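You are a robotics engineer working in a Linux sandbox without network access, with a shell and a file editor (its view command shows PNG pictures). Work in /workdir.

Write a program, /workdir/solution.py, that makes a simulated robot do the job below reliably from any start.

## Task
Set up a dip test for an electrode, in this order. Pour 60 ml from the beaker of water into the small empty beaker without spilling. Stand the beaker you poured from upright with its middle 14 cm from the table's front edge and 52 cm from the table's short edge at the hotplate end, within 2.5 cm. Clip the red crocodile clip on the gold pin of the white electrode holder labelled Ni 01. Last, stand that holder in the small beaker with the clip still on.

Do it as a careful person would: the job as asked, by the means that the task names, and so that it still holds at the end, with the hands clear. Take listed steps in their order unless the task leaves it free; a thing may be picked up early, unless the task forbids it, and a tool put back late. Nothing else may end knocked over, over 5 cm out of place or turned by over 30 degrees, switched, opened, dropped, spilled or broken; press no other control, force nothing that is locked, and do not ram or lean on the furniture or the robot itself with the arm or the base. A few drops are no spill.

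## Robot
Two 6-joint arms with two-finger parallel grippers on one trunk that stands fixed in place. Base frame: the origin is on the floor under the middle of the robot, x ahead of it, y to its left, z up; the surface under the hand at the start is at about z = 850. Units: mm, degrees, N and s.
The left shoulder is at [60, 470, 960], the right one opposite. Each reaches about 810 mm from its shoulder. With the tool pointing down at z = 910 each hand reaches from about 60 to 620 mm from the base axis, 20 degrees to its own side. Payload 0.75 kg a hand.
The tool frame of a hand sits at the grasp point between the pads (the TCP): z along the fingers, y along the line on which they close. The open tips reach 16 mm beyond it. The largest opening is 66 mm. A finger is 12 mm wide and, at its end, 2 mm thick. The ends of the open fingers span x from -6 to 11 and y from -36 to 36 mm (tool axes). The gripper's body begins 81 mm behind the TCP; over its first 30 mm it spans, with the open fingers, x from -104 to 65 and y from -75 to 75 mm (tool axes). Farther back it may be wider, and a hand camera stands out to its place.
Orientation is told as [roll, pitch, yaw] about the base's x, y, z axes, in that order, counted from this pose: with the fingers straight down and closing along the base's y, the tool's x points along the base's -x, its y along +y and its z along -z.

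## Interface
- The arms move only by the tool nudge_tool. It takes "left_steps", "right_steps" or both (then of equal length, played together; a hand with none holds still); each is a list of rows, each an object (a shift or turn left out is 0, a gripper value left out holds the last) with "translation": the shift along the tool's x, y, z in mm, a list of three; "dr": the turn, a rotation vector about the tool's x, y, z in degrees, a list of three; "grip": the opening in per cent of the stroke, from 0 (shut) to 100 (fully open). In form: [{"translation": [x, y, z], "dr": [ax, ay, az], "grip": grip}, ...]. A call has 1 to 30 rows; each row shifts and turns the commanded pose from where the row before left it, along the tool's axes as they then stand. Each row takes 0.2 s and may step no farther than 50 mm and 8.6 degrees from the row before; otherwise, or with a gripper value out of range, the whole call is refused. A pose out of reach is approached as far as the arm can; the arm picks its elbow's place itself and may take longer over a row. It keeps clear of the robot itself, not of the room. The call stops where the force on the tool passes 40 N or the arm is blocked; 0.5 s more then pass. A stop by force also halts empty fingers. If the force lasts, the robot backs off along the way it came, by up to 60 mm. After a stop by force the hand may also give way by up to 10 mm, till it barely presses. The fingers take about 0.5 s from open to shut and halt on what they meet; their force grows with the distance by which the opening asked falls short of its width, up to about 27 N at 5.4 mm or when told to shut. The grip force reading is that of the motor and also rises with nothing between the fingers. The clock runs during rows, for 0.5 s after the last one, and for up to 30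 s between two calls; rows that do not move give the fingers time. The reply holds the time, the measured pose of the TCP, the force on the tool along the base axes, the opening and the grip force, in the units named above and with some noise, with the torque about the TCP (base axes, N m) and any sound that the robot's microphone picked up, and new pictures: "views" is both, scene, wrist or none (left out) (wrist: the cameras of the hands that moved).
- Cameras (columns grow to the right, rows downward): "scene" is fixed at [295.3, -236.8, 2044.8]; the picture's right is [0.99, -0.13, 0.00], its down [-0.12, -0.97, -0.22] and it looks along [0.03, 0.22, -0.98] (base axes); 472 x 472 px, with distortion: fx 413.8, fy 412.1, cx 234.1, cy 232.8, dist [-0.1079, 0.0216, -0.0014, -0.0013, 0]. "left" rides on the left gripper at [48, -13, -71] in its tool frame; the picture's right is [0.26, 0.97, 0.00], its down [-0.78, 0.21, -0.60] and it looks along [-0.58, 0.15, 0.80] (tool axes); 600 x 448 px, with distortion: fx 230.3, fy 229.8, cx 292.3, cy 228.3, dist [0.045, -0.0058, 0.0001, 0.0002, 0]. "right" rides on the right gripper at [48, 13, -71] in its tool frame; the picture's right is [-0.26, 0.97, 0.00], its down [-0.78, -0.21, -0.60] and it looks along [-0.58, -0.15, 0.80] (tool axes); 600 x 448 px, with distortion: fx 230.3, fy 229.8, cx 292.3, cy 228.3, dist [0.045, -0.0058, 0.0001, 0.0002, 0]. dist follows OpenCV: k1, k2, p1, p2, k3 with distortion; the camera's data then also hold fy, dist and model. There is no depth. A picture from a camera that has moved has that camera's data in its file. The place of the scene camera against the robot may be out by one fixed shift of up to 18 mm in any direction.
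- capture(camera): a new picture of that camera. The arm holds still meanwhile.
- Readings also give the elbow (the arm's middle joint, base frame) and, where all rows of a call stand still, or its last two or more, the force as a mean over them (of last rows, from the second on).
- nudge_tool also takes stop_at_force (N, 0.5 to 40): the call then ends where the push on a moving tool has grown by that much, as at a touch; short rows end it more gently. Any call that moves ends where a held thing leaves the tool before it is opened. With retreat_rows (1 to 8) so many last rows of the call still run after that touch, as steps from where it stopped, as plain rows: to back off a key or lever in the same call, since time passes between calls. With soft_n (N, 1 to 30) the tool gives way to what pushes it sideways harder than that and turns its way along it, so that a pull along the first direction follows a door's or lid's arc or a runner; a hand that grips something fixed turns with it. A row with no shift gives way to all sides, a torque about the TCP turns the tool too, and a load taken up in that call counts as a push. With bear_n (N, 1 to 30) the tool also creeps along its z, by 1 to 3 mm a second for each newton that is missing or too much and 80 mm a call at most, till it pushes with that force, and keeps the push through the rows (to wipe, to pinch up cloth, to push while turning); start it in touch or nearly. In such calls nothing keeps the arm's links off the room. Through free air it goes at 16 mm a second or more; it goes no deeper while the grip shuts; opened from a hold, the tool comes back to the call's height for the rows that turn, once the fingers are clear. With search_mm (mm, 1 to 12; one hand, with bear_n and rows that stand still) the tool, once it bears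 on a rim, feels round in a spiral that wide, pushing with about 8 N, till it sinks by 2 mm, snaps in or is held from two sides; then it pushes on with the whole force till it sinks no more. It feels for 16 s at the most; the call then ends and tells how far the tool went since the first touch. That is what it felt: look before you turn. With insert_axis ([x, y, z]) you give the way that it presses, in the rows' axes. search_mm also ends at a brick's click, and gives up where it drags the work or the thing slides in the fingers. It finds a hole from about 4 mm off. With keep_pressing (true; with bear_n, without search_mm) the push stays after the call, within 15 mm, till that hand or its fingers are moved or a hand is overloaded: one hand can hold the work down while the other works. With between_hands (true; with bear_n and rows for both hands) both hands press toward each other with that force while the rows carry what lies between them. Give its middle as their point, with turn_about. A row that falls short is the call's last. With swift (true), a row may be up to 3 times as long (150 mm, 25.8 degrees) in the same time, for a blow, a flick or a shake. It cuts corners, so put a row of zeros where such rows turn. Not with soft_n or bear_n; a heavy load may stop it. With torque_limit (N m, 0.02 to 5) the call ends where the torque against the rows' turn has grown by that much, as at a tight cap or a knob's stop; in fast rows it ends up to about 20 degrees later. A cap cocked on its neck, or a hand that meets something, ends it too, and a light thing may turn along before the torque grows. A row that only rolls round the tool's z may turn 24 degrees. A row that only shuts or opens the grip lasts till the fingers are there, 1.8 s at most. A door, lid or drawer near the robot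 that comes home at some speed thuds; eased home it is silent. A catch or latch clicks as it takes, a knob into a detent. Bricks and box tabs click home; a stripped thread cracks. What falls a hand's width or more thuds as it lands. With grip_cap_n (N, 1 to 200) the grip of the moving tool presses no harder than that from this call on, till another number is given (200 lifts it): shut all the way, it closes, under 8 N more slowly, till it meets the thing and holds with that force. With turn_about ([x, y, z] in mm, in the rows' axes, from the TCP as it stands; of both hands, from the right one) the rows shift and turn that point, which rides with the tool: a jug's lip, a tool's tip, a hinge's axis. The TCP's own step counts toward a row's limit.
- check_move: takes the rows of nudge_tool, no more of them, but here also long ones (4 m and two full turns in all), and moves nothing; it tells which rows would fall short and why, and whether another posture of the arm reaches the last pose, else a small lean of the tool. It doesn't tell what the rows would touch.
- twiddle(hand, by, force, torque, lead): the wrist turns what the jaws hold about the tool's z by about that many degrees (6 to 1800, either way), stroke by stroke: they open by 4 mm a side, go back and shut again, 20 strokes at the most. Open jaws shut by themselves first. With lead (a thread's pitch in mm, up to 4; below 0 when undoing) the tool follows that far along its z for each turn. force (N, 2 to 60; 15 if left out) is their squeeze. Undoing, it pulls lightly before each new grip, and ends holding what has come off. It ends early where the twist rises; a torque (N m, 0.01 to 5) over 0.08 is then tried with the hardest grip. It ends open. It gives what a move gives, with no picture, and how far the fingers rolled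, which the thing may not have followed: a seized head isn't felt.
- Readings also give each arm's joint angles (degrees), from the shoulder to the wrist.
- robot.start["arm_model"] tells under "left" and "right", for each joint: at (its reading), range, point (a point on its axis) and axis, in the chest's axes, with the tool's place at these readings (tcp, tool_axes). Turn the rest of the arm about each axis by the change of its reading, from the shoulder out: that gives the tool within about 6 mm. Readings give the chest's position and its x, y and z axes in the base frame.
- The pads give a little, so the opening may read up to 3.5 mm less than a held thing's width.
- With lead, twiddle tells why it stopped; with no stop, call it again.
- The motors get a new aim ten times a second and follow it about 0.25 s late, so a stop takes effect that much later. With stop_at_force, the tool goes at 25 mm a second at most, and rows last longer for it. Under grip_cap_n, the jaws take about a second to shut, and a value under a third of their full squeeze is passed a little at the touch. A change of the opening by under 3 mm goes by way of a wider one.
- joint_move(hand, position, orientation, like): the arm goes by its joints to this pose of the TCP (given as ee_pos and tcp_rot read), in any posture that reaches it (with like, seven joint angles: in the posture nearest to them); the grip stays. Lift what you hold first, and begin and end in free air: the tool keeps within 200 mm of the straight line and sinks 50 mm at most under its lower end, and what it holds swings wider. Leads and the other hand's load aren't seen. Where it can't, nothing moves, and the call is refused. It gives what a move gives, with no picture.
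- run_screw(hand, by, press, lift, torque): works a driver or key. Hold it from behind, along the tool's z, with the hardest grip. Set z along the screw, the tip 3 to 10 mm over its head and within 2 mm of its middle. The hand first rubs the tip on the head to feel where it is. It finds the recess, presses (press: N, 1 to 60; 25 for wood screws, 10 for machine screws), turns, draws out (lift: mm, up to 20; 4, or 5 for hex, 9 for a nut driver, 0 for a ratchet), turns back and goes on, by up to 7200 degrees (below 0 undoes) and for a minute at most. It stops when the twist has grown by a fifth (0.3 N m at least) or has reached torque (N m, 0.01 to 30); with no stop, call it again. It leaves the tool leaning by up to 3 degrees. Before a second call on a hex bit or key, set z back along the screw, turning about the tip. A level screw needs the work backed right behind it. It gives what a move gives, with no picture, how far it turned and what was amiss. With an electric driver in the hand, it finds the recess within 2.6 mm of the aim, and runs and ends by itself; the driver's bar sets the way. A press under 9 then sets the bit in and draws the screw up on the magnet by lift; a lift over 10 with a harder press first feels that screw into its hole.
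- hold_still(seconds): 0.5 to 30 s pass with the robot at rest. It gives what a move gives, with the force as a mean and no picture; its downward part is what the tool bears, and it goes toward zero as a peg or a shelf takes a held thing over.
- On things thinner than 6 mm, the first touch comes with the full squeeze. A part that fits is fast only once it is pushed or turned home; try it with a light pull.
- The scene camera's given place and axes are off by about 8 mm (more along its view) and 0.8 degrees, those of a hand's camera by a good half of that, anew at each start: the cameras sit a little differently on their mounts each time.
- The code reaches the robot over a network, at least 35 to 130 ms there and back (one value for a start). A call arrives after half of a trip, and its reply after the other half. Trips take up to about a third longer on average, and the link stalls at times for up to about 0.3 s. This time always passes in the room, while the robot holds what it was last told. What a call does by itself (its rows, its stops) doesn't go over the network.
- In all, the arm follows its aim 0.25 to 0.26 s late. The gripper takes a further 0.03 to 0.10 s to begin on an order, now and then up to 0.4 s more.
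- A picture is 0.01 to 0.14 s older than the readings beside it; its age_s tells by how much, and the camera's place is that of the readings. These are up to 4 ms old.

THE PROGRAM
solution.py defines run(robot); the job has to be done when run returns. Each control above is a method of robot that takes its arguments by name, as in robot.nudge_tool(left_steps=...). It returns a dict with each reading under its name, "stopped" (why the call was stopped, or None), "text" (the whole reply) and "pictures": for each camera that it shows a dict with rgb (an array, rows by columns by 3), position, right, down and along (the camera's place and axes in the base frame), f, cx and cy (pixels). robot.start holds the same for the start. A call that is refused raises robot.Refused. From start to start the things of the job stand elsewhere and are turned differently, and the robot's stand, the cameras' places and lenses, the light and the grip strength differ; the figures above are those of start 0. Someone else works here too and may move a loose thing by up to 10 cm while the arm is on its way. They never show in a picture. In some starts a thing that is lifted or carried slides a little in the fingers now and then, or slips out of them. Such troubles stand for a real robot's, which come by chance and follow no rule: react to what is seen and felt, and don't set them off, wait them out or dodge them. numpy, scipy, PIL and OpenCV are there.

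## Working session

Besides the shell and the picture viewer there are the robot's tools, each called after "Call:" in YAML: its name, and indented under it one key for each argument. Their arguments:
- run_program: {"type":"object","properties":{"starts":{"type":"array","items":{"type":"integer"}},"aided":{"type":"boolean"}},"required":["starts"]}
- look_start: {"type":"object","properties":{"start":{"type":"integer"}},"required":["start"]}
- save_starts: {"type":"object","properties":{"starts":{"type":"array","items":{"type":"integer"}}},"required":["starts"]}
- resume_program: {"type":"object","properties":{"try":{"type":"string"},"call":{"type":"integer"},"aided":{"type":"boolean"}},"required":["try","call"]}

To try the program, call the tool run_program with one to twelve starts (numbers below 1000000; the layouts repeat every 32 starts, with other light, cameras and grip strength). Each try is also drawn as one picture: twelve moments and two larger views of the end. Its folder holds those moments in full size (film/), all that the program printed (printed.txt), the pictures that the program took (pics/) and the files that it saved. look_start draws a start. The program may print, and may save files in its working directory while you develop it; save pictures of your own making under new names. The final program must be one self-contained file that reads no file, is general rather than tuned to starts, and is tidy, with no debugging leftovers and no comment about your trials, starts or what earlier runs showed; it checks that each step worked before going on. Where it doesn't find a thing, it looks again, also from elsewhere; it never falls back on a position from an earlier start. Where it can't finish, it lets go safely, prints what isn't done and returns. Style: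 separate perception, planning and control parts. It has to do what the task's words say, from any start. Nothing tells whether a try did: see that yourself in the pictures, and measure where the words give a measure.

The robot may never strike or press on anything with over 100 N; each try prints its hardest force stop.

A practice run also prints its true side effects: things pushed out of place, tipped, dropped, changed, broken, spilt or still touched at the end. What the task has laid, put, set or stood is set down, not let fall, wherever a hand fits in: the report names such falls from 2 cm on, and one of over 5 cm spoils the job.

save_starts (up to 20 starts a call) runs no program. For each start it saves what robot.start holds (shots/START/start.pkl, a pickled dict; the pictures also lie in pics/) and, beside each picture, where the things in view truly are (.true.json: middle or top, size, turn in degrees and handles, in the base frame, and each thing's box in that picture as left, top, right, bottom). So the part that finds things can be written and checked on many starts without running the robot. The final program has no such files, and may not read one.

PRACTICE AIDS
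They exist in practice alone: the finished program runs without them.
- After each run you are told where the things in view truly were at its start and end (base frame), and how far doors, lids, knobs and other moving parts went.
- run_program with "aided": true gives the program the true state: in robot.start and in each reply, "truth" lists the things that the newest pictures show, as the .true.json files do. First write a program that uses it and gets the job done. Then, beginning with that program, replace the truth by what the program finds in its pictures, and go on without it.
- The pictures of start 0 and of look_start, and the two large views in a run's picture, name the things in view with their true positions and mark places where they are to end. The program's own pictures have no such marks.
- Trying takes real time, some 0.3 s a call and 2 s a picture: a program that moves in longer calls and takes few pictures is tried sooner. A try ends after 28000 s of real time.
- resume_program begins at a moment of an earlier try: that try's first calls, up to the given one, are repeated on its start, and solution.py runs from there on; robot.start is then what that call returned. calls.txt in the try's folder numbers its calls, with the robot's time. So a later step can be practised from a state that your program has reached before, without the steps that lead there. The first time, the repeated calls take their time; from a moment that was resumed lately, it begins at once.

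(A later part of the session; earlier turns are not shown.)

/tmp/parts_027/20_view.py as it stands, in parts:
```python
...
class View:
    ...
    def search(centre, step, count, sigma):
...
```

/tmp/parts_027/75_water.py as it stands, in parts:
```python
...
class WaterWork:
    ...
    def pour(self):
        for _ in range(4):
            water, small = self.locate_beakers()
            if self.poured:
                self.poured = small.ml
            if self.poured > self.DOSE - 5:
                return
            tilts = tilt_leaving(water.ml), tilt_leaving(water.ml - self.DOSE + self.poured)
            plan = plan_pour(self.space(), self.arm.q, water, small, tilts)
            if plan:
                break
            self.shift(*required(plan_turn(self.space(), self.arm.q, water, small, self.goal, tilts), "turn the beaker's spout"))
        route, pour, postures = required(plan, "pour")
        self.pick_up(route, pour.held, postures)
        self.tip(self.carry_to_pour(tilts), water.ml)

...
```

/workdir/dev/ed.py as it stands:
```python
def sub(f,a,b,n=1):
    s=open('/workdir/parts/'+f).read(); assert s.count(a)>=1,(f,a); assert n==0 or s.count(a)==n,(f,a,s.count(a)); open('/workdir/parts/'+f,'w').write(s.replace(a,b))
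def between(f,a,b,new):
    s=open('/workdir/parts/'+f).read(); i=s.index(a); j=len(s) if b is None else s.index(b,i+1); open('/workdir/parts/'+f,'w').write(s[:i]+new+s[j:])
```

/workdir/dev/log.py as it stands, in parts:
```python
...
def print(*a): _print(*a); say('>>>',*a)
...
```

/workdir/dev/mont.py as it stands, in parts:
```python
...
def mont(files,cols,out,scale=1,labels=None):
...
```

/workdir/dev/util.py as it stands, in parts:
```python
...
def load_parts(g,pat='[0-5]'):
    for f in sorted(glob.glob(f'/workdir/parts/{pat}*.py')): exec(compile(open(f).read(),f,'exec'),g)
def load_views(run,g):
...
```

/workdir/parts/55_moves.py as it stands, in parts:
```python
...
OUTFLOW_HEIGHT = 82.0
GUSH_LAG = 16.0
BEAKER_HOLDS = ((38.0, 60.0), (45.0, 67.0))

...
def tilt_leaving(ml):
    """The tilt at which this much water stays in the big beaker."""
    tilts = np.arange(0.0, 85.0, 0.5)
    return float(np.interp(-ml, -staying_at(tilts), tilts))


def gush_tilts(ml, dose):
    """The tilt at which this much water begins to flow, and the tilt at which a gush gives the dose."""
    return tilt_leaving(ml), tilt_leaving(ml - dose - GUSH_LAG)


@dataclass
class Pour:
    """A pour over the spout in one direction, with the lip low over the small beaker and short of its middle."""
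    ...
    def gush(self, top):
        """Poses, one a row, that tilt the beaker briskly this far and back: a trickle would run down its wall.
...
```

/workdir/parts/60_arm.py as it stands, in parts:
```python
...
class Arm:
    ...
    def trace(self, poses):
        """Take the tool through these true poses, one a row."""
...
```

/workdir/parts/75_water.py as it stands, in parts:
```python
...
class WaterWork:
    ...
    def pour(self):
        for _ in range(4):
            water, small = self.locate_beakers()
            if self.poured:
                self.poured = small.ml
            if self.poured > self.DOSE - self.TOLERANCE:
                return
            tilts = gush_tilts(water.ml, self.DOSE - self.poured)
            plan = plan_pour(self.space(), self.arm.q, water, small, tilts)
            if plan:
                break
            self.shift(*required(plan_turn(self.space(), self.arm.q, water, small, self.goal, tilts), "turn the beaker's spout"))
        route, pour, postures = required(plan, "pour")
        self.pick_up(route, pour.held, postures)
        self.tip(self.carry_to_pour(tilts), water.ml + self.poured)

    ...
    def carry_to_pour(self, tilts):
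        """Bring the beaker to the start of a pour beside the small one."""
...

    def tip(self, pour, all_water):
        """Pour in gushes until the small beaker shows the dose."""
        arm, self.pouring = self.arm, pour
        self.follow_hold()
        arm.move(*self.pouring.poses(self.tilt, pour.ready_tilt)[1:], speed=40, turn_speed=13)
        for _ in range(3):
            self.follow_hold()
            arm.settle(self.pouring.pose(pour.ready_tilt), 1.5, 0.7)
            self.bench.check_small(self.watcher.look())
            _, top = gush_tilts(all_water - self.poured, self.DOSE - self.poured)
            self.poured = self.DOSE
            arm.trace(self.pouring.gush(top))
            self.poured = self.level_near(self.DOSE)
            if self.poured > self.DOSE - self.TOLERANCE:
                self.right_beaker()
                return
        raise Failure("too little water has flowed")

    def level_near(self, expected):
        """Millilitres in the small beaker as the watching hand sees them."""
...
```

Call:
run_program:
  starts: [160,162,163,165,168,172,173,174,176,183,185,191]
  aided: true

```text
start 160: the program ran to its end; ended at 151 s after 84 calls; force stops 0; side effects: rinse beaker is still touched; picture: runs/031_start160/film.png
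truly, at the start (base frame, mm): rinse beaker middle [454.0, 157.0, 892.0], turned -161.0 degrees; small beaker middle [422.0, 42.0, 886.0], turned 31.0 degrees; optical table front edge top [325.0, 80.0, 850.0], turned -90.0 degrees; red crocodile clip middle [471.0, -171.0, 855.0], turned 0.0 degrees; electrode holder middle [391.0, -90.0, 856.0], turned -90.0 degrees
truly, at the end (base frame, mm): rinse beaker middle [418.0, 84.0, 931.0], turned -120.0 degrees; small beaker middle [446.0, -38.0, 886.0], turned 30.0 degrees; optical table front edge top [325.0, 80.0, 850.0], turned -90.0 degrees; red crocodile clip middle [471.0, -171.0, 855.0], turned 0.0 degrees; electrode holder middle [391.0, -90.0, 856.0], turned -90.0 degrees; paper strip middle [648.0, -18.0, 850.0], its own corners [[619.0, 254.0, 850.0], [618.0, -291.0, 850.0], [676.0, -291.0, 850.0], [677.0, 254.0, 850.0]], 100% lying open; paper strip middle [771.0, -30.0, 850.0], its own corners [[745.0, 242.0, 850.0], [744.0, -303.0, 850.0], [798.0, -303.0, 850.0], [799.0, 242.0, 850.0]], 100% lying open; red lead middle [545.0, -362.0, 852.0]; webcam middle [689.0, -348.0, 909.0], turned -90.0 degrees; electrode holder middle [838.0, -36.0, 870.0], turned 90.0 degrees; electrode holder middle [838.0, -18.0, 870.0], turned 90.0 degrees; electrode holder middle [839.0, 0.0, 870.0], turned 90.0 degrees; electrode holder middle [839.0, 16.0, 870.0], turned -90.0 degrees; electrode holder middle [839.0, 34.0, 870.0], turned -90.0 degrees; electrode holder middle [839.0, 53.0, 870.0], turned 90.0 degrees; electrode holder middle [839.0, 70.0, 870.0], turned -90.0 degrees
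truly, parts that move: heat knob turns from 0 (shut) to 280 (open) degrees: 0 at the start, 0 to 0 on the way, 0 at the end; stirring speed knob turns from 0 (shut) to 280 (open) degrees: 0 at the start, 0 to 0 on the way, 0 at the end; potentiostat power button slides from 0 (shut) to 2 (open) mm: -0 at the start, -0 to -0 on the way, -0 at the end; potentiostat run button slides from 0 (shut) to 2 (open) mm: -0 at the start, -0 to -0 on the way, -0 at the end
gush all 149.2 aim 60 top 60.7 ready 27.7/28 -> 63.3
final ml 63.4 fall 8.3
calls 84 views 39

start 162: the program ran to its end; ended at 149 s after 85 calls; force stops 0; side effects: rinse beaker is still touched; picture: runs/031_start162/film.png
truly, at the start (base frame, mm): rinse beaker middle [494.0, 243.0, 892.0], turned -51.0 degrees; small beaker middle [391.0, 64.0, 886.0], turned -81.0 degrees; optical table front edge top [375.0, 80.0, 850.0], turned -90.0 degrees; red crocodile clip middle [521.0, -171.0, 855.0], turned 0.0 degrees; electrode holder middle [441.0, -90.0, 856.0], turned -90.0 degrees
truly, at the end (base frame, mm): rinse beaker middle [387.0, 195.0, 918.0], turned -50.0 degrees; small beaker middle [391.0, 63.0, 886.0], turned -81.0 degrees; optical table front edge top [375.0, 80.0, 850.0], turned -90.0 degrees; red crocodile clip middle [521.0, -171.0, 855.0], turned 0.0 degrees; electrode holder middle [441.0, -90.0, 856.0], turned -90.0 degrees; paper strip middle [698.0, -18.0, 850.0], its own corners [[669.0, 254.0, 850.0], [668.0, -291.0, 850.0], [726.0, -291.0, 850.0], [727.0, 254.0, 850.0]], 100% lying open; stirring speed knob middle [761.0, 407.0, 922.0], turned to 0.0 degrees (shut 0.0, open 280.0)
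truly, parts that move: heat knob turns from 0 (shut) to 280 (open) degrees: 0 at the start, 0 to 0 on the way, 0 at the end; stirring speed knob turns from 0 (shut) to 280 (open) degrees: 0 at the start, 0 to 0 on the way, 0 at the end
gush all 149.5 aim 35 top 54.1 ready 27.7/25 -> 32.6
gush all 149.5 aim 60 top 60.6 ready 27.7/28 -> 69.1
final ml 67.0 fall 8.3
calls 85 views 40

start 163: the program ran to its end; ended at 133 s after 73 calls; force stops 0; side effects: rinse beaker is still touched; picture: runs/031_start163/film.png
truly, at the start (base frame, mm): rinse beaker middle [444.0, 252.0, 892.0], turned 39.0 degrees; small beaker middle [343.0, 26.0, 886.0], turned 62.0 degrees; optical table front edge top [325.0, 80.0, 850.0], turned -90.0 degrees; red crocodile clip middle [471.0, -171.0, 855.0], turned 0.0 degrees; electrode holder middle [391.0, -90.0, 856.0], turned -90.0 degrees
truly, at the end (base frame, mm): rinse beaker middle [220.0, 57.0, 915.0], turned 31.0 degrees; small beaker middle [343.0, 26.0, 886.0], turned 62.0 degrees; optical table front edge top [325.0, 80.0, 850.0], turned -90.0 degrees; red crocodile clip middle [471.0, -171.0, 855.0], turned 0.0 degrees; electrode holder middle [391.0, -90.0, 856.0], turned -90.0 degrees; paper strip middle [648.0, -18.0, 850.0], its own corners [[619.0, 254.0, 850.0], [618.0, -291.0, 850.0], [676.0, -291.0, 850.0], [677.0, 254.0, 850.0]], 100% lying open; red lead middle [545.0, -362.0, 852.0]
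truly, parts that move: heat knob turns from 0 (shut) to 280 (open) degrees: 0 at the start, 0 to 0 on the way, 0 at the end; stirring speed knob turns from 0 (shut) to 280 (open) degrees: 0 at the start, 0 to 0 on the way, 0 at the end
gush all 149.5 aim 60 top 60.6 ready 27.6/27 -> 63.7
final ml 63.5 fall 8.3
calls 73 views 35

start 165: the program ran to its end; ended at 205 s after 119 calls; force stops 0; side effects: rinse beaker is still touched; picture: runs/031_start165/film.png
truly, at the start (base frame, mm): rinse beaker middle [502.0, 155.0, 892.0], turned 13.0 degrees; small beaker middle [433.0, -41.0, 886.0], turned 11.0 degrees; optical table front edge top [375.0, 30.0, 850.0], turned -90.0 degrees; red crocodile clip middle [521.0, -221.0, 855.0], turned 0.0 degrees; electrode holder middle [441.0, -140.0, 856.0], turned -90.0 degrees
truly, at the end (base frame, mm): rinse beaker middle [319.0, 19.0, 921.0], turned 12.0 degrees; small beaker middle [433.0, -41.0, 886.0], turned 11.0 degrees; optical table front edge top [375.0, 30.0, 850.0], turned -90.0 degrees; red crocodile clip middle [521.0, -221.0, 855.0], turned 0.0 degrees; electrode holder middle [441.0, -140.0, 856.0], turned -90.0 degrees; paper strip middle [698.0, -68.0, 850.0], its own corners [[668.0, 204.0, 850.0], [669.0, -340.0, 850.0], [727.0, -340.0, 850.0], [726.0, 204.0, 850.0]], 100% lying open; red lead middle [595.0, -412.0, 852.0]; webcam middle [739.0, -398.0, 909.0], turned -90.0 degrees
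truly, parts that move: heat knob turns from 0 (shut) to 280 (open) degrees: 0 at the start, 0 to 0 on the way, 0 at the end; stirring speed knob turns from 0 (shut) to 280 (open) degrees: 0 at the start, 0 to 0 on the way, 0 at the end
Could not pour 60 ml into the small beaker: the beaker has slipped in the fingers.
gush all 150.2 aim 60 top 60.4 ready 27.0/27 -> 61.8
final ml 61.2 fall 8.4
calls 119 views 52

start 168: the program ran to its end; ended at 145 s after 81 calls; force stops 0; side effects: rinse beaker is still touched; picture: runs/031_start168/film.png
truly, at the start (base frame, mm): rinse beaker middle [451.0, 157.0, 892.0], turned -174.0 degrees; small beaker middle [421.0, -21.0, 886.0], turned -152.0 degrees; optical table front edge top [325.0, 80.0, 850.0], turned -90.0 degrees; red crocodile clip middle [471.0, -171.0, 855.0], turned 0.0 degrees; electrode holder middle [391.0, -90.0, 856.0], turned -90.0 degrees
truly, at the end (base frame, mm): rinse beaker middle [458.0, 104.0, 918.0], turned -149.0 degrees; small beaker middle [421.0, -21.0, 886.0], turned -152.0 degrees; optical table front edge top [325.0, 80.0, 850.0], turned -90.0 degrees; red crocodile clip middle [471.0, -171.0, 855.0], turned 0.0 degrees; electrode holder middle [391.0, -90.0, 856.0], turned -90.0 degrees; paper strip middle [648.0, -18.0, 850.0], its own corners [[618.0, 254.0, 850.0], [619.0, -290.0, 850.0], [677.0, -290.0, 850.0], [676.0, 254.0, 850.0]], 100% lying open; red lead middle [545.0, -362.0, 852.0]; paper strip middle [771.0, -30.0, 850.0], its own corners [[745.0, 242.0, 850.0], [744.0, -302.0, 850.0], [798.0, -302.0, 850.0], [799.0, 242.0, 850.0]], 100% lying open; webcam middle [689.0, -348.0, 909.0], turned -90.0 degrees; electrode holder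 middle [839.0, 107.0, 870.0], turned 90.0 degrees; electrode holder middle [839.0, 89.0, 870.0], turned 90.0 degrees; electrode holder middle [839.0, 124.0, 870.0], turned -90.0 degrees; electrode holder middle [839.0, 70.0, 870.0], turned -90.0 degrees; electrode holder middle [839.0, 142.0, 870.0], turned 90.0 degrees; electrode holder middle [839.0, 53.0, 870.0], turned 90.0 degrees; electrode holder middle [839.0, 159.0, 870.0], turned -90.0 degrees
truly, parts that move: heat knob turns from 0 (shut) to 280 (open) degrees: 0 at the start, 0 to 0 on the way, 0 at the end; stirring speed knob turns from 0 (shut) to 280 (open) degrees: 0 at the start, 0 to 0 on the way, 0 at the end
gush all 148.7 aim 60 top 60.8 ready 28.2/28 -> 64.5
final ml 63.0 fall 8.3
calls 81 views 35

start 172: the program ran to its end; ended at 243 s after 143 calls; force stops 0; side effects: rinse beaker is still touched; picture: runs/031_start172/film.png
truly, at the start (base frame, mm): rinse beaker middle [473.0, 142.0, 892.0], turned 91.0 degrees; small beaker middle [452.0, -6.0, 886.0], turned -67.0 degrees; optical table front edge top [375.0, 30.0, 850.0], turned -90.0 degrees; red crocodile clip middle [521.0, -221.0, 855.0], turned 0.0 degrees; electrode holder middle [441.0, -140.0, 856.0], turned -90.0 degrees
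truly, at the end (base frame, mm): rinse beaker middle [454.0, 122.0, 922.0], turned -134.0 degrees; small beaker middle [452.0, -6.0, 886.0], turned -67.0 degrees; optical table front edge top [375.0, 30.0, 850.0], turned -90.0 degrees; red crocodile clip middle [521.0, -221.0, 855.0], turned 0.0 degrees; electrode holder middle [441.0, -140.0, 856.0], turned -90.0 degrees; paper strip middle [697.0, -68.0, 850.0], its own corners [[669.0, 204.0, 850.0], [668.0, -341.0, 850.0], [726.0, -341.0, 850.0], [727.0, 204.0, 850.0]], 100% lying open; paper strip middle [821.0, -80.0, 850.0], its own corners [[795.0, 192.0, 850.0], [794.0, -353.0, 850.0], [848.0, -353.0, 850.0], [849.0, 192.0, 850.0]], 100% lying open; stirring speed knob middle [761.0, 357.0, 922.0], turned to 0.0 degrees (shut 0.0, open 280.0); red lead middle [595.0, -412.0, 852.0]; heat knob middle [761.0, 403.0, 922.0], turned to 0.0 degrees (shut 0.0, open 280.0); electrode holder middle [888.0, -34.0, 870.0], turned -90.0 degrees; electrode holder middle [888.0, -16.0, 870.0], turned -90.0 degrees; electrode holder middle [888.0, -50.0, 870.0], turned 90.0 degrees; electrode holder middle [889.0, 3.0, 870.0], turned 90.0 degrees; electrode holder middle [888.0, -68.0, 870.0], turned 90.0 degrees; electrode holder middle [889.0, 20.0, 870.0], turned -90.0 degrees
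truly, parts that move: heat knob turns from 0 (shut) to 280 (open) degrees: 0 at the start, 0 to 0 on the way, 0 at the end; stirring speed knob turns from 0 (shut) to 280 (open) degrees: 0 at the start, 0 to 0 on the way, 0 at the end
gush all 148.6 aim 35 top 54.3 ready 28.0/29 -> 38.8
gush all 148.6 aim 60 top 60.9 ready 28.1/29 -> 72.3
final ml 68.4 fall 8.2
calls 143 views 50

start 173: the program ran to its end; ended at 137 s after 76 calls; force stops 0; side effects: rinse beaker is still touched; picture: runs/031_start173/film.png
truly, at the start (base frame, mm): rinse beaker middle [464.0, 191.0, 892.0], turned 84.0 degrees; small beaker middle [410.0, -20.0, 886.0], turned -15.0 degrees; optical table front edge top [375.0, 80.0, 850.0], turned -90.0 degrees; red crocodile clip middle [521.0, -171.0, 855.0], turned 0.0 degrees; electrode holder middle [441.0, -90.0, 856.0], turned -90.0 degrees
truly, at the end (base frame, mm): rinse beaker middle [278.0, -23.0, 922.0], turned 42.0 degrees; small beaker middle [410.0, -20.0, 886.0], turned -15.0 degrees; optical table front edge top [375.0, 80.0, 850.0], turned -90.0 degrees; red crocodile clip middle [521.0, -171.0, 855.0], turned 0.0 degrees; electrode holder middle [441.0, -90.0, 856.0], turned -90.0 degrees; red lead middle [595.0, -362.0, 852.0]; paper strip middle [698.0, -18.0, 850.0], its own corners [[668.0, 254.0, 850.0], [669.0, -290.0, 850.0], [727.0, -290.0, 850.0], [726.0, 254.0, 850.0]], 100% lying open; webcam middle [739.0, -348.0, 909.0], turned -90.0 degrees
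truly, parts that move: heat knob turns from 0 (shut) to 280 (open) degrees: 0 at the start, 0 to 0 on the way, 0 at the end; stirring speed knob turns from 0 (shut) to 280 (open) degrees: 0 at the start, 0 to 0 on the way, 0 at the end; potentiostat power button slides from 0 (shut) to 2 (open) mm: -0 at the start, -0 to -0 on the way, -0 at the end
gush all 148.4 aim 60 top 60.9 ready 27.9/28 -> 63.3
final ml 63.2 fall 8.2
calls 76 views 35

start 174: the program ran to its end; ended at 154 s after 85 calls; force stops 0; side effects: rinse beaker is still touched; picture: runs/031_start174/film.png
truly, at the start (base frame, mm): rinse beaker middle [456.0, 255.0, 892.0], turned 83.0 degrees; small beaker middle [382.0, 72.0, 886.0], turned 169.0 degrees; optical table front edge top [325.0, 80.0, 850.0], turned -90.0 degrees; red crocodile clip middle [471.0, -171.0, 855.0], turned 0.0 degrees; electrode holder middle [391.0, -90.0, 856.0], turned -90.0 degrees
truly, at the end (base frame, mm): rinse beaker middle [382.0, 199.0, 919.0], turned -47.0 degrees; small beaker middle [382.0, 72.0, 886.0], turned 169.0 degrees; optical table front edge top [325.0, 80.0, 850.0], turned -90.0 degrees; red crocodile clip middle [471.0, -171.0, 855.0], turned 0.0 degrees; electrode holder middle [391.0, -90.0, 856.0], turned -90.0 degrees; paper strip middle [648.0, -18.0, 850.0], its own corners [[618.0, 254.0, 850.0], [619.0, -290.0, 850.0], [677.0, -290.0, 850.0], [676.0, 254.0, 850.0]], 100% lying open; stirring speed knob middle [711.0, 407.0, 922.0], turned to 0.0 degrees (shut 0.0, open 280.0); heat knob middle [711.0, 453.0, 922.0], turned to 0.0 degrees (shut 0.0, open 280.0); paper strip middle [771.0, -30.0, 850.0], its own corners [[745.0, 242.0, 850.0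], [744.0, -302.0, 850.0], [798.0, -302.0, 850.0], [799.0, 242.0, 850.0]], 100% lying open
truly, parts that move: heat knob turns from 0 (shut) to 280 (open) degrees: 0 at the start, 0 to 0 on the way, 0 at the end; stirring speed knob turns from 0 (shut) to 280 (open) degrees: 0 at the start, 0 to 0 on the way, 0 at the end
gush all 149.5 aim 35 top 54.0 ready 27.6/27 -> 38.5
gush all 149.5 aim 60 top 60.6 ready 27.7/28 -> 71.6
final ml 67.8 fall 8.3
calls 85 views 40

start 176: the program ran to its end; ended at 142 s after 82 calls; force stops 0; side effects: rinse beaker is still touched; picture: runs/031_start176/film.png
truly, at the start (base frame, mm): rinse beaker middle [496.0, 213.0, 892.0], turned 70.0 degrees; small beaker middle [477.0, 10.0, 886.0], turned -148.0 degrees; optical table front edge top [425.0, 80.0, 850.0], turned -90.0 degrees; red crocodile clip middle [571.0, -171.0, 855.0], turned 0.0 degrees; electrode holder middle [491.0, -90.0, 856.0], turned -90.0 degrees
truly, at the end (base frame, mm): rinse beaker middle [381.0, 99.0, 919.0], turned -2.0 degrees; small beaker middle [478.0, 10.0, 886.0], turned -148.0 degrees; optical table front edge top [425.0, 80.0, 850.0], turned -90.0 degrees; red crocodile clip middle [571.0, -171.0, 855.0], turned 0.0 degrees; electrode holder middle [491.0, -90.0, 856.0], turned -90.0 degrees; paper strip middle [748.0, -18.0, 850.0], its own corners [[719.0, 254.0, 850.0], [718.0, -291.0, 850.0], [776.0, -291.0, 850.0], [777.0, 254.0, 850.0]], 100% lying open; red lead middle [645.0, -362.0, 852.0]
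truly, parts that move: stirring speed knob turns from 0 (shut) to 280 (open) degrees: 0 at the start, 0 to 0 on the way, 0 at the end; heat knob turns from 0 (shut) to 280 (open) degrees: 0 at the start, 0 to 0 on the way, 0 at the end
gush all 149.4 aim 60 top 60.6 ready 27.4/28 -> 65.1
final ml 64.9 fall 8.3
calls 82 views 35

start 183: the program ran to its end; ended at 138 s after 87 calls; force stops 0; side effects: rinse beaker is still touched; picture: runs/031_start183/film.png
truly, at the start (base frame, mm): rinse beaker middle [428.0, 68.0, 892.0], turned 173.0 degrees; small beaker middle [324.0, -25.0, 886.0], turned 141.0 degrees; optical table front edge top [375.0, 30.0, 850.0], turned -90.0 degrees; red crocodile clip middle [521.0, -221.0, 855.0], turned 0.0 degrees; electrode holder middle [441.0, -140.0, 856.0], turned -90.0 degrees
truly, at the end (base frame, mm): rinse beaker middle [420.0, 69.0, 914.0], turned -179.0 degrees; small beaker middle [324.0, -25.0, 886.0], turned 141.0 degrees; optical table front edge top [375.0, 30.0, 850.0], turned -90.0 degrees; red crocodile clip middle [521.0, -221.0, 855.0], turned 0.0 degrees; electrode holder middle [441.0, -140.0, 856.0], turned -90.0 degrees; paper strip middle [697.0, -68.0, 850.0], its own corners [[669.0, 204.0, 850.0], [668.0, -341.0, 850.0], [726.0, -341.0, 850.0], [727.0, 204.0, 850.0]], 100% lying open; paper strip middle [821.0, -80.0, 850.0], its own corners [[795.0, 192.0, 850.0], [794.0, -353.0, 850.0], [848.0, -353.0, 850.0], [849.0, 192.0, 850.0]], 100% lying open; red lead middle [595.0, -412.0, 852.0]; stirring speed knob middle [761.0, 357.0, 922.0], turned to 0.0 degrees (shut 0.0, open 280.0)
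truly, parts that move: heat knob turns from 0 (shut) to 280 (open) degrees: 0 at the start, 0 to 0 on the way, 0 at the end; stirring speed knob turns from 0 (shut) to 280 (open) degrees: 0 at the start, 0 to 0 on the way, 0 at the end
gush all 148.8 aim 35 top 54.2 ready 27.8/27 -> 39.5
gush all 148.8 aim 60 top 60.8 ready 27.6/27 -> 71.1
final ml 67.3 fall 8.3
calls 87 views 40

start 185: the program ran to its end; ended at 136 s after 75 calls; force stops 0; side effects: rinse beaker is still touched; picture: runs/031_start185/film.png
truly, at the start (base frame, mm): rinse beaker middle [492.0, 214.0, 892.0], turned -165.0 degrees; small beaker middle [473.0, 23.0, 886.0], turned -132.0 degrees; optical table front edge top [375.0, 80.0, 850.0], turned -90.0 degrees; red crocodile clip middle [521.0, -171.0, 855.0], turned 0.0 degrees; electrode holder middle [441.0, -90.0, 856.0], turned -90.0 degrees
truly, at the end (base frame, mm): rinse beaker middle [477.0, 155.0, 918.0], turned -139.0 degrees; small beaker middle [473.0, 23.0, 886.0], turned -132.0 degrees; optical table front edge top [375.0, 80.0, 850.0], turned -90.0 degrees; red crocodile clip middle [521.0, -171.0, 855.0], turned 0.0 degrees; electrode holder middle [441.0, -90.0, 856.0], turned -90.0 degrees; paper strip middle [698.0, -18.0, 850.0], its own corners [[669.0, 254.0, 850.0], [668.0, -291.0, 850.0], [726.0, -291.0, 850.0], [727.0, 254.0, 850.0]], 100% lying open; paper strip middle [821.0, -30.0, 850.0], its own corners [[795.0, 242.0, 850.0], [794.0, -303.0, 850.0], [848.0, -303.0, 850.0], [849.0, 242.0, 850.0]], 100% lying open; red lead middle [595.0, -362.0, 852.0]; stirring speed knob middle [761.0, 407.0, 922.0], turned to 0.0 degrees (shut 0.0, open 280.0); webcam middle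 [739.0, -348.0, 909.0], turned -90.0 degrees; electrode holder middle [888.0, -36.0, 870.0], turned 90.0 degrees; electrode holder middle [888.0, -18.0, 870.0], turned 90.0 degrees; electrode holder middle [889.0, 0.0, 870.0], turned 90.0 degrees; electrode holder middle [889.0, 16.0, 870.0], turned -90.0 degrees; electrode holder middle [889.0, 34.0, 870.0], turned -90.0 degrees; electrode holder middle [889.0, 53.0, 870.0], turned 90.0 degrees
truly, parts that move: heat knob turns from 0 (shut) to 280 (open) degrees: 0 at the start, 0 to 0 on the way, 0 at the end; stirring speed knob turns from 0 (shut) to 280 (open) degrees: 0 at the start, 0 to 0 on the way, 0 at the end
gush all 149.1 aim 60 top 60.7 ready 27.6/28 -> 63.5
final ml 63.6 fall 8.3
calls 75 views 35

start 191: the program ran to its end; ended at 153 s after 88 calls; force stops 0; side effects: rinse beaker is still touched; picture: runs/031_start191/film.png
truly, at the start (base frame, mm): rinse beaker middle [402.0, 236.0, 892.0], turned 33.0 degrees; small beaker middle [386.0, 24.0, 886.0], turned -68.0 degrees; optical table front edge top [325.0, 130.0, 850.0], turned -90.0 degrees; red crocodile clip middle [471.0, -121.0, 855.0], turned 0.0 degrees; electrode holder middle [391.0, -40.0, 856.0], turned -90.0 degrees; red lead middle [545.0, -312.0, 852.0]
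truly, at the end (base frame, mm): rinse beaker middle [253.0, 55.0, 919.0], turned 30.0 degrees; small beaker middle [386.0, 24.0, 886.0], turned -68.0 degrees; optical table front edge top [325.0, 130.0, 850.0], turned -90.0 degrees; red crocodile clip middle [471.0, -121.0, 855.0], turned 0.0 degrees; electrode holder middle [391.0, -40.0, 856.0], turned -90.0 degrees; red lead middle [545.0, -312.0, 852.0]; paper strip middle [648.0, 32.0, 850.0], its own corners [[618.0, 304.0, 850.0], [619.0, -240.0, 850.0], [677.0, -240.0, 850.0], [676.0, 304.0, 850.0]], 100% lying open; webcam middle [689.0, -298.0, 909.0], turned -90.0 degrees
truly, parts that move: heat knob turns from 0 (shut) to 280 (open) degrees: 0 at the start, 0 to 0 on the way, 0 at the end; stirring speed knob turns from 0 (shut) to 280 (open) degrees: 0 at the start, 0 to 0 on the way, 0 at the end; potentiostat power button slides from 0 (shut) to 2 (open) mm: -0 at the start, -0 to -0 on the way, -0 at the end; potentiostat run button slides from 0 (shut) to 2 (open) mm: -0 at the start, -0 to -0 on the way, -0 at the end
gush all 149.1 aim 35 top 54.2 ready 27.8/27 -> 40.2
gush all 149.1 aim 60 top 60.7 ready 27.6/28 -> 76.9
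final ml 72.0 fall 8.3
calls 88 views 40
```

```bash
cd /workdir && cat > dev/pud2.py <<'E'
import sys,re; sys.path.insert(0,'/workdir/dev')
from util import *; from mont import mont
load_parts(globals())
ims=[];names=[]
for run in sys.argv[1:]:
    V=load_views(run,globals())
    v=V[-1]; ims.append(v.rgb[40:300,130:470,::-1].copy()); names.append(f'{run}')
mont(ims,4,'/workdir/view/a.png',1.2,names)
E
python dev/pud2.py $(cd runs; ls -d 031*); for r in runs/031*; do grep -c joint_move $r/calls.txt; done | tr '\n' ' '; grep -B2 -A3 joint_move runs/031_start174/calls.txt | cut -c1-100 | tail -14
```

```text
3 2 2 2 3 5 2 4 3 2 2 2 5 7.9 s capture
--
36 81.5 s capture
37 86.1 s nudge_tool
38 87.3 s joint_move
39 90.5 s nudge_tool
40 94.5 s nudge_tool
41 94.6 s capture
--
81 144.5 s nudge_tool
82 148.6 s nudge_tool
83 149.8 s joint_move
84 153.6 s nudge_tool
85 153.7 s capture
```

View /workdir/view/a.png

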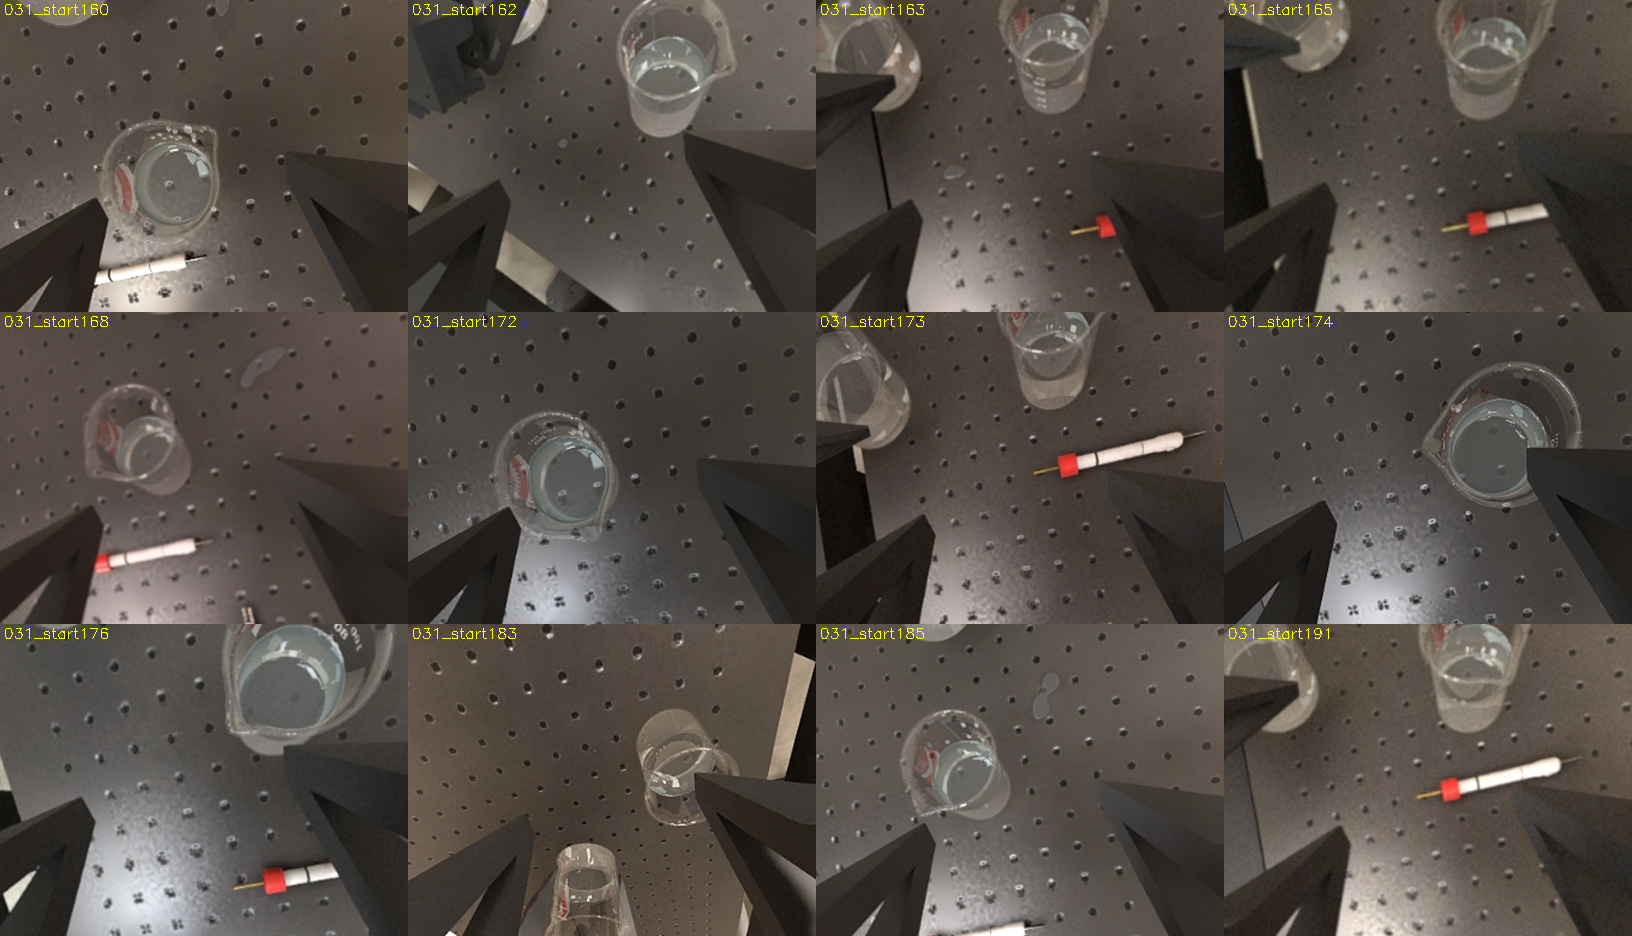

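```bash
cd /workdir && python - <<'E'
import sys; sys.path.insert(0,'/workdir/dev')
from ed import *
sub('55_moves.py','GUSH_LAG = 16.0\n','')
between('55_moves.py','def gush_tilts(','@dataclass\nclass Pour','''def gush_tilts(ml, dose):
    """The tilt at which this much water begins to flow, and that at which a gush gives the dose before the rest has drained."""
    undrained = 6.0 + dose / 9
    return tilt_leaving(ml), tilt_leaving(ml - dose - undrained)


''')
sub('75_water.py','self.tip(self.carry_to_pour(tilts), water.ml + self.poured)','self.tip(self.carry_to_pour(tilts), water.ml)')
sub('75_water.py','def tip(self, pour, all_water):','def tip(self, pour, ml):')
sub('75_water.py','''            _, top = gush_tilts(all_water - self.poured, self.DOSE - self.poured)
            self.poured = self.DOSE
            arm.trace(self.pouring.gush(top))
            self.poured = self.level_near(self.DOSE)
''','''            dose, self.poured = self.DOSE - self.poured, self.DOSE
            arm.trace(self.pouring.gush(gush_tilts(ml, dose)[1]))
            ml, self.poured = ml - dose, self.level_near(self.DOSE)
''')
E
grep -n "aim clip\|>>>\|grasped red\|clip on pin" runs/027_start152/log.txt | cut -c1-210; grep -n "aim clip\|>>>\|grasped red" runs/027_start109/log.txt | cut -c1-210; cat parts/35_small.py
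```

```text
49:[106] >>> Could not pour 60 ml into the small beaker: there is no free way to pour.
92:[210]   clip on pin 0.3s 0.07 [-11.6  -1.9   1.8]
100:[230] grasped red clip 21.3 [-26.2   4.4  16. ]
102:[232]   aim clip (12.0, 6.0) v73 err [-0.2  0.4 -0.3] tilt 87.9/88 az -3/-93.0 holder err [-0.3 -1.1  0.4] tilt 88.0/88 az -1/-90.0
103:[241] >>> Could not clip the red clip on the holder's pin: the clip has slipped in the fingers.
106:[254]   clip on pin 0.3s 0.10 [-10.9   1.6   3.4]
114:[268] grasped red clip 21.3 [-27.2   6.7  16. ]
116:[270]   aim clip (12.0, 6.0) v84 err [ 1.2 -0.1 -0.7] tilt 87.9/88 az 0/-90.0 holder err [-0.4 -1.   0.4] tilt 88.0/88 az -0/-90.0
118:[278]   aim clip (2.5, 2.5) v85 err [ 1.1 -0.3 -1.1] tilt 88.0/88 az -0/-90.0 holder err [ 0.7 -1.3  0.4] tilt 88.0/88 az -0/-90.0
120:[287]   aim clip (2.0, 2.0) v86 err [ 0.5  0.3 -0.6] tilt 87.9/88 az 0/-91.0 holder err [-0.  -1.1  0.4] tilt 88.0/88 az -0/-90.0
122:[301]   aim clip (12.0, 15.0) v87 err [ 1.3  0.2 -0.9] tilt 88.1/88 az 0/-90.0 holder err [-2.4 -1.1  0.4] tilt 88.0/88 az -0/-89.0
124:[311]   aim clip (2.5, 2.5) v88 err [ 0.9  0.4 -1.6] tilt 88.0/88 az -0/-91.0 holder err [-1.7 -1.   0.4] tilt 88.0/88 az -0/-89.0
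126:[321]   aim clip (2.0, 2.0) v89 err [ 1.3  0.1 -0.8] tilt 87.7/88 az -0/-91.0 holder err [-1.2 -0.8  0.4] tilt 88.0/88 az -0/-89.0
128:[335]   aim clip (12.0, 15.0) v90 err [ 0.6 -0.2 -1.5] tilt 87.9/88 az -0/-91.0 holder err [-1.9 -1.2  0.4] tilt 88.0/88 az -0/-90.0
130:[345]   aim clip (2.5, 2.5) v91 err [ 1.  -0.6 -1.3] tilt 88.0/88 az 0/-91.0 holder err [-1.2 -1.2  0.4] tilt 88.0/88 az -0/-90.0
132:[355]   aim clip (2.0, 2.0) v92 err [ 1.   0.  -0.6] tilt 87.9/88 az -0/-91.0 holder err [-1.2 -1.3  0.4] tilt 88.0/88 az -0/-90.0
133:[360] >>> Could not clip the red clip on the holder's pin: the clip doesn't take on the pin.
136:[373]   clip on pin 0.3s 0.07 [-17.5   3.6   2.9]
144:[393] grasped red clip 18.3 [-27.1   5.4  18. ]
146:[395]   aim clip (12.0, 6.0) v102 err [ 0.8 -0.4 -1.7] tilt 88.1/88 az -16/-107.0 holder err [-1.3 -0.6  0.4] tilt 88.0/88 az -0/-89.0
148:[402]   aim clip (2.5, 2.5) v103 err [ 0.7 -0.3 -1.4] tilt 87.9/88 az -0/-91.0 holder err [-1.3 -0.9  0.4] tilt 88.0/88 az -0/-89.0
150:[406]   aim clip (2.0, 2.0) v104 err [ 0.7 -0.2 -0.9] tilt 88.2/88 az 0/-90.0 holder err [-1.1 -0.9  0.4] tilt 88.0/88 az -0/-89.0
151:[414] >>>   !! 414 None snap ['heard: snap']
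154:[423]   clip on pin 0.3s 0.39 [-15.2  -0.4  -0.8]
165:[466]   clip on pin 0.6s 0.29 [-14.1   0.    0.7]
172:[475] >>> The dip test is set up.
173:[475] >>> calls 475 views 120
27:[63] >>> Could not pour 60 ml into the small beaker: the beaker has slipped in the fingers.
90:[218] grasped red clip 21.0 [-25.7   6.2  17.9]
92:[220]   aim clip (12.0, 6.0) v70 err [-0.1  0.3  0.3] tilt 88.2/88 az 2/-88.0 holder err [-0.2 -0.9 -0.6] tilt 88.0/88 az 1/-90.0
94:[224]   aim clip (2.5, 2.5) v71 err [ 0.4 -0.5  0.3] tilt 88.1/88 az 2/-88.0 holder err [ 0.2 -0.9 -0.6] tilt 88.0/88 az 1/-90.0
96:[226]   aim clip (2.0, 2.0) v72 err [0.3 0.2 0.7] tilt 87.9/88 az 1/-89.0 holder err [ 0.5 -0.9 -0.6] tilt 88.0/88 az 1/-90.0
98:[240]   aim clip (12.0, 15.0) v73 err [0.  0.  0.2] tilt 88.3/88 az 1/-89.0 holder err [ 2.9 -0.9 -1.6] tilt 88.0/86 az 1/-91.0
100:[250]   aim clip (2.5, 2.5) v74 err [-0.3  0.2  0.1] tilt 88.0/88 az 0/-90.0 holder err [ 6.4 -0.7  0.4] tilt 88.0/88 az 1/-89.0
102:[260]   aim clip (2.0, 2.0) v75 err [ 0.1 -0.1  0.4] tilt 88.0/88 az 1/-89.0 holder err [ 3.5 -0.7  0.4] tilt 88.0/88 az 1/-89.0
103:[264] >>>   !! 264 None snap ['heard: snap']
124:[323] >>> The dip test is set up.
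125:[323] >>> calls 323 views 91


# ---- the electrode holder and the clip

def rod(start, end, radius, end_radius=None):
    """Points on the two ends of a round rod."""
    start, end = [np.array(point if np.ndim(point) else [point, 0, 0], float) for point in (start, end)]
    across = np.array([np.cross(UP, unit(end - start)), UP])
    ring = np.array([heading(angle)[:2] for angle in range(0, 360, 15)]) @ across
    return np.vstack([start + radius * ring, end + (end_radius or radius) * ring])


def block(xs, ys, zs):
    return np.array([[x, y, z] for x in xs for y in ys for z in zs], float)


@dataclass(eq=False)
class Solid:
    """An opaque thing's convex parts, each with the channel and contrast of its outline. x runs along it."""

    name: str
    parts: list
    red_spot: float
    height: float
    dip: float
    rolls: tuple

    CLEAR_FIT = 0.26

    def lying(self, spot, azimuth, roll=0.0):
        """Its pose as it lies on the table with its red part over the spot."""
        rot = rotation(azimuth * UP) @ rotation([0, self.dip, 0]) @ rotation([roll, 0, 0])
        return Pose(at_height(spot, self.height) - self.red_spot * rot[:, 0], rot)

    def laid(self, pose):
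        """The lying pose that is nearest to any pose."""
        spot, azimuth = pose.apply([self.red_spot, 0, 0]), azimuth_of(pose.rot[:, 0])
        return min((self.lying(spot, azimuth, roll) for roll in self.rolls), key=lambda lying: lying.gap(pose)[1])

    def hide(self, view, pose):
        """Leave out the part of a picture that the thing covers."""
        for points, _, _ in self.parts:
            cv2.fillConvexPoly(view.free, cv2.convexHull(np.round(view.project(pose.apply(points))).astype(np.int32)), 0)

    def surface(self):
        return np.vstack([np.linspace(*np.split(points, 2), 7).reshape(-1, 3)[::2] for points, _, _ in self.parts])

    def lines(self, eye):
        ahead = unit(-eye)
        aside = unit(np.cross(ahead, [0.6, 0.8, 0.01]))
        axes = np.array([aside, np.cross(ahead, aside)])

        def flat(points):
            return (points - eye) @ axes.T / ((points - eye) @ ahead)[:, None]

        hulls = [ConvexHull(flat(points)) for points, _, _ in self.parts]
        lines = []
        for (points, channel, contrast), hull in zip(self.parts, hulls):
            corners = points[np.append(hull.vertices, hull.vertices[0])]
            sides = np.diff(corners, axis=0)
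            lengths = np.linalg.norm(sides, axis=1)
            places = np.interp(np.arange(0.7, lengths.sum(), 1.5), np.cumsum([0, *lengths]), np.arange(len(corners)))
            side = places.astype(int)
            samples = corners[side] + (places - side)[:, None] * sides[side]
            free = np.ones(len(samples), bool)
            for (_, other_channel, _), other in zip(self.parts, hulls):
                if other is not hull and (channel != "red" or other_channel == "red"):
                    free &= (flat(samples) @ other.equations[:, :2].T + other.equations[:, 2]).max(1) > 0.4 / norm(eye)
            if free.any():
                lines.append(Line(samples[free], (sides / lengths[:, None])[side[free]], channel, contrast))
        return lines

    def candidates(self, views, centre, half):
        """The ways in which the pictures may show this thing lying in a square of the table."""
        patch = level_patch(centre, half, 1.0, self.height)
        seen = [view.sees(patch) / ((patch - view.pose.pos) ** 2).sum(-1) for view in views]
        red = sum(weight * np.clip(view.sample(view.channels["red"], patch), 0, 0.5) for view, weight in zip(views, seen))
        found = []
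        for spot in patch[peaks(blurred(red / (sum(seen) + 1e-7), 4.0), 4, 15)]:
            poses = [self.lying(spot, azimuth, roll) for roll in self.rolls for azimuth in range(0, 360, 10)]
            scores = [outline_scores(views, self, pose, pose.pos[None], pose.rot[None], 2.0)[0][0] for pose in poses]
            found += [Lying(self, poses[index]).refitted(views, 5.0) for index in np.argsort(scores)[-2:]]
        return found


PIN_TIP, PLATE_TIP, CLIPPED = -26.5, 91.5, -14.5
HOLDER = Solid("electrode holder", [(rod(-6.5, 6.5, 7.5), "red", 0.08),
                                    (rod(6.5, 78.5, 5.0), "light", 0.25),
                                    (rod(PIN_TIP, -6.5, 1.0), "light", 0.15),
                                    (block((78.5, PLATE_TIP), (-0.3, 0.3), (-4, 4)), "light", 0.5)], 0.0, 7.5, 2.0, (0,))
CLIP = Solid("red clip", [(rod(-39, -16, 5.5), "red", 0.08),
                          (rod(-52, -39, 3.6), "red", 0.08),
                          (rod([-18, -4, 0], [-37, -16, 0], 2.0), "red", 0.08),
                          (block((-16, 0), (-3.25, 3.25), (-2.5, 2.5)), "light", 0.2)], -27.0, 5.5, 0.0, (0, -90, 180))
LYING = np.array([[1, 0, 0, 0, 0, 0], [0, 1, 0, 0, 0, 0], [0, 0, 0, 0, 0, 1.5]])
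LEANING = np.array([[1, 0, 0, 0, 0, 0], [0, 1, 0, 0, 0, 0], [0, 0, 0, 0.7, 0, 0], [0, 0, 0, 0, 0.7, 0]])


@dataclass
class Lying:
    """A solid that lies on the table."""

    kind: Solid
    pose: Pose
    score: float = 0.0

    @property
    def top(self):
        return self.pose.apply([self.kind.red_spot, 0, 0])

    def refitted(self, views, reach):
        return Lying(self.kind, *fit_outline(views, self.kind, self.pose, LYING, reach, Pose(self.top, np.eye(3))))


def clip_on_pin(views, holder):
    """The clip's pose in the holder's frame that fits the pictures best around the pin, and how well it does."""
    fits = [fit_outline(views, CLIP, holder @ Pose(np.array([CLIPPED, 0, 0]), rotation([roll, 0, 0])), SHIFTING, 2.5)
            for roll in range(0, 360, 30)]
    pose, score = max(fits, key=lambda fit: fit[1])
    return holder.inverse() @ pose, score


def is_clipped(views, holder):
    return clip_on_pin(views, holder)[1] > 0.2


def holder_in_beaker(views, small):
    """The pose of a holder that leans in the small beaker that fits the pictures best, and how well it does."""
    poses = []
    for azimuth in range(0, 360, 8):
        for lean in (20, 25, 30):
            rot = rotation(azimuth * UP) @ rotation([0, 90 - lean, 0])
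            tip = small.foot + (small.kind.height * math.tan(math.radians(lean)) - 20) * heading(azimuth) + small.kind.FLOOR * UP
            poses.append(Pose(tip - PLATE_TIP * rot[:, 0], rot))
    scores = [outline_scores(views, HOLDER, pose, pose.pos[None], pose.rot[None], 3.0)[0][0] for pose in poses]
    fits = [fit_outline(views, HOLDER, poses[index], LEANING, 4.0, Pose(poses[index].apply([45, 0, 0]), np.eye(3)))
            for index in np.argsort(scores)[-3:]]
    return max(fits, key=lambda fit: fit[1])
```

```bash
cd /workdir && cat > dev/t29.py <<'E'
import sys,re,glob,pickle; import numpy as np
for f in sorted(sum([glob.glob('runs/%s*/log.txt'%p) for p in sys.argv[1:]],[])):
    L=open(f).read().split('\n'); R=None
    for i,l in enumerate(L):
        if 'aim clip (2.0' in l:
            e=[np.array(x.split(),float) for x in re.findall(r'err \[([^\]]*)\]',l)]
            az=re.findall(r'az (\S+)/(\S+)',l); ok='snap' in L[i+1]
            n=int(l[1:l.index(']')]); n2=int(L[i+1][1:L[i+1].index(']')])
            op=[x for x in L[:i] if 'grasped red' in x][-1].split('clip ')[1]
            print(f.split('/')[1],re.search(r'v\d+',l).group(),'OK  ' if ok else 'MISS','true clip-holder',np.round(e[1]-e[0],1),'holder err',e[1],'az',az,n,n2-n,op)
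E
python dev/t29.py 017 025 027
```

```text
027_start100 v62 OK   true clip-holder [-1.8 -0.9  0.3] holder err [-1.4 -1.7  0.4] az [('5', '-85.0'), ('5', '100.0')] 178 11 21.1 [-25.    5.2  22.6]
027_start102 v51 OK   true clip-holder [-0.3 -0.7 -0.1] holder err [ 0.1 -1.4  0.4] az [('-0', '-90.0'), ('-0', '-90.0')] 153 6 21.2 [-24.    5.9  23.7]
027_start109 v72 MISS true clip-holder [ 0.2 -1.1 -1.3] holder err [ 0.5 -0.9 -0.6] az [('1', '-89.0'), ('1', '-90.0')] 226 14 21.0 [-25.7   6.2  17.9]
027_start109 v75 OK   true clip-holder [ 3.4 -0.6  0. ] holder err [ 3.5 -0.7  0.4] az [('1', '-89.0'), ('1', '-89.0')] 260 4 21.0 [-25.7   6.2  17.9]
027_start112 v51 OK   true clip-holder [ 0.2 -1.5 -0.1] holder err [ 0.3 -2.   0.4] az [('-0', '-90.0'), ('-1', '-90.0')] 155 11 18.3 [-19.6   4.9  27.3]
027_start116 v51 OK   true clip-holder [-0.6 -1.6  1.7] holder err [ 0.1 -1.8  0.4] az [('-0', '-90.0'), ('-0', '-90.0')] 155 11 21.1 [-20.5   5.5  29.7]
027_start127 v51 OK   true clip-holder [-0.7 -1.2 -0.6] holder err [ 0.2 -1.   0.4] az [('-0', '-90.0'), ('-0', '-90.0')] 143 5 21.3 [-25.9   6.   17.5]
027_start143 v61 OK   true clip-holder [-0.6 -0.5  0.6] holder err [ 0.  -1.   0.4] az [('-1', '-90.0'), ('-0', '-90.0')] 185 11 21.3 [-26.    5.2  17. ]
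027_start151 v52 OK   true clip-holder [ 0.2 -0.5 -0.3] holder err [ 0.4 -0.9  0.4] az [('0', '-90.0'), ('-0', '-90.0')] 156 11 18.4 [-25.3   6.2  17.3]
027_start152 v86 MISS true clip-holder [-0.5 -1.4  1. ] holder err [-0.  -1.1  0.4] az [('0', '-91.0'), ('-0', '-90.0')] 287 14 21.3 [-27.2   6.7  16. ]
027_start152 v89 MISS true clip-holder [-2.5 -0.9  1.2] holder err [-1.2 -0.8  0.4] az [('-0', '-91.0'), ('-0', '-89.0')] 321 14 21.3 [-27.2   6.7  16. ]
027_start152 v92 MISS true clip-holder [-2.2 -1.3  1. ] holder err [-1.2 -1.3  0.4] az [('-0', '-91.0'), ('-0', '-90.0')] 355 5 21.3 [-27.2   6.7  16. ]
027_start152 v104 OK   true clip-holder [-1.8 -0.7  1.3] holder err [-1.1 -0.9  0.4] az [('0', '-90.0'), ('-0', '-89.0')] 406 8 18.3 [-27.1   5.4  18. ]
027_start96 v65 OK   true clip-holder [-2.  -1.   0.5] holder err [-0.7 -1.   0.4] az [('-1', '-90.0'), ('-0', '-90.0')] 176 6 21.3 [-27.2   4.8  16.3]
027_start97 v70 OK   true clip-holder [ 1.1 -1.1  1.3] holder err [ 0.3 -1.7  0.4] az [('-0', '-90.0'), ('-1', '-90.0')] 193 3 21.1 [-22.7   5.4  28.6]
```

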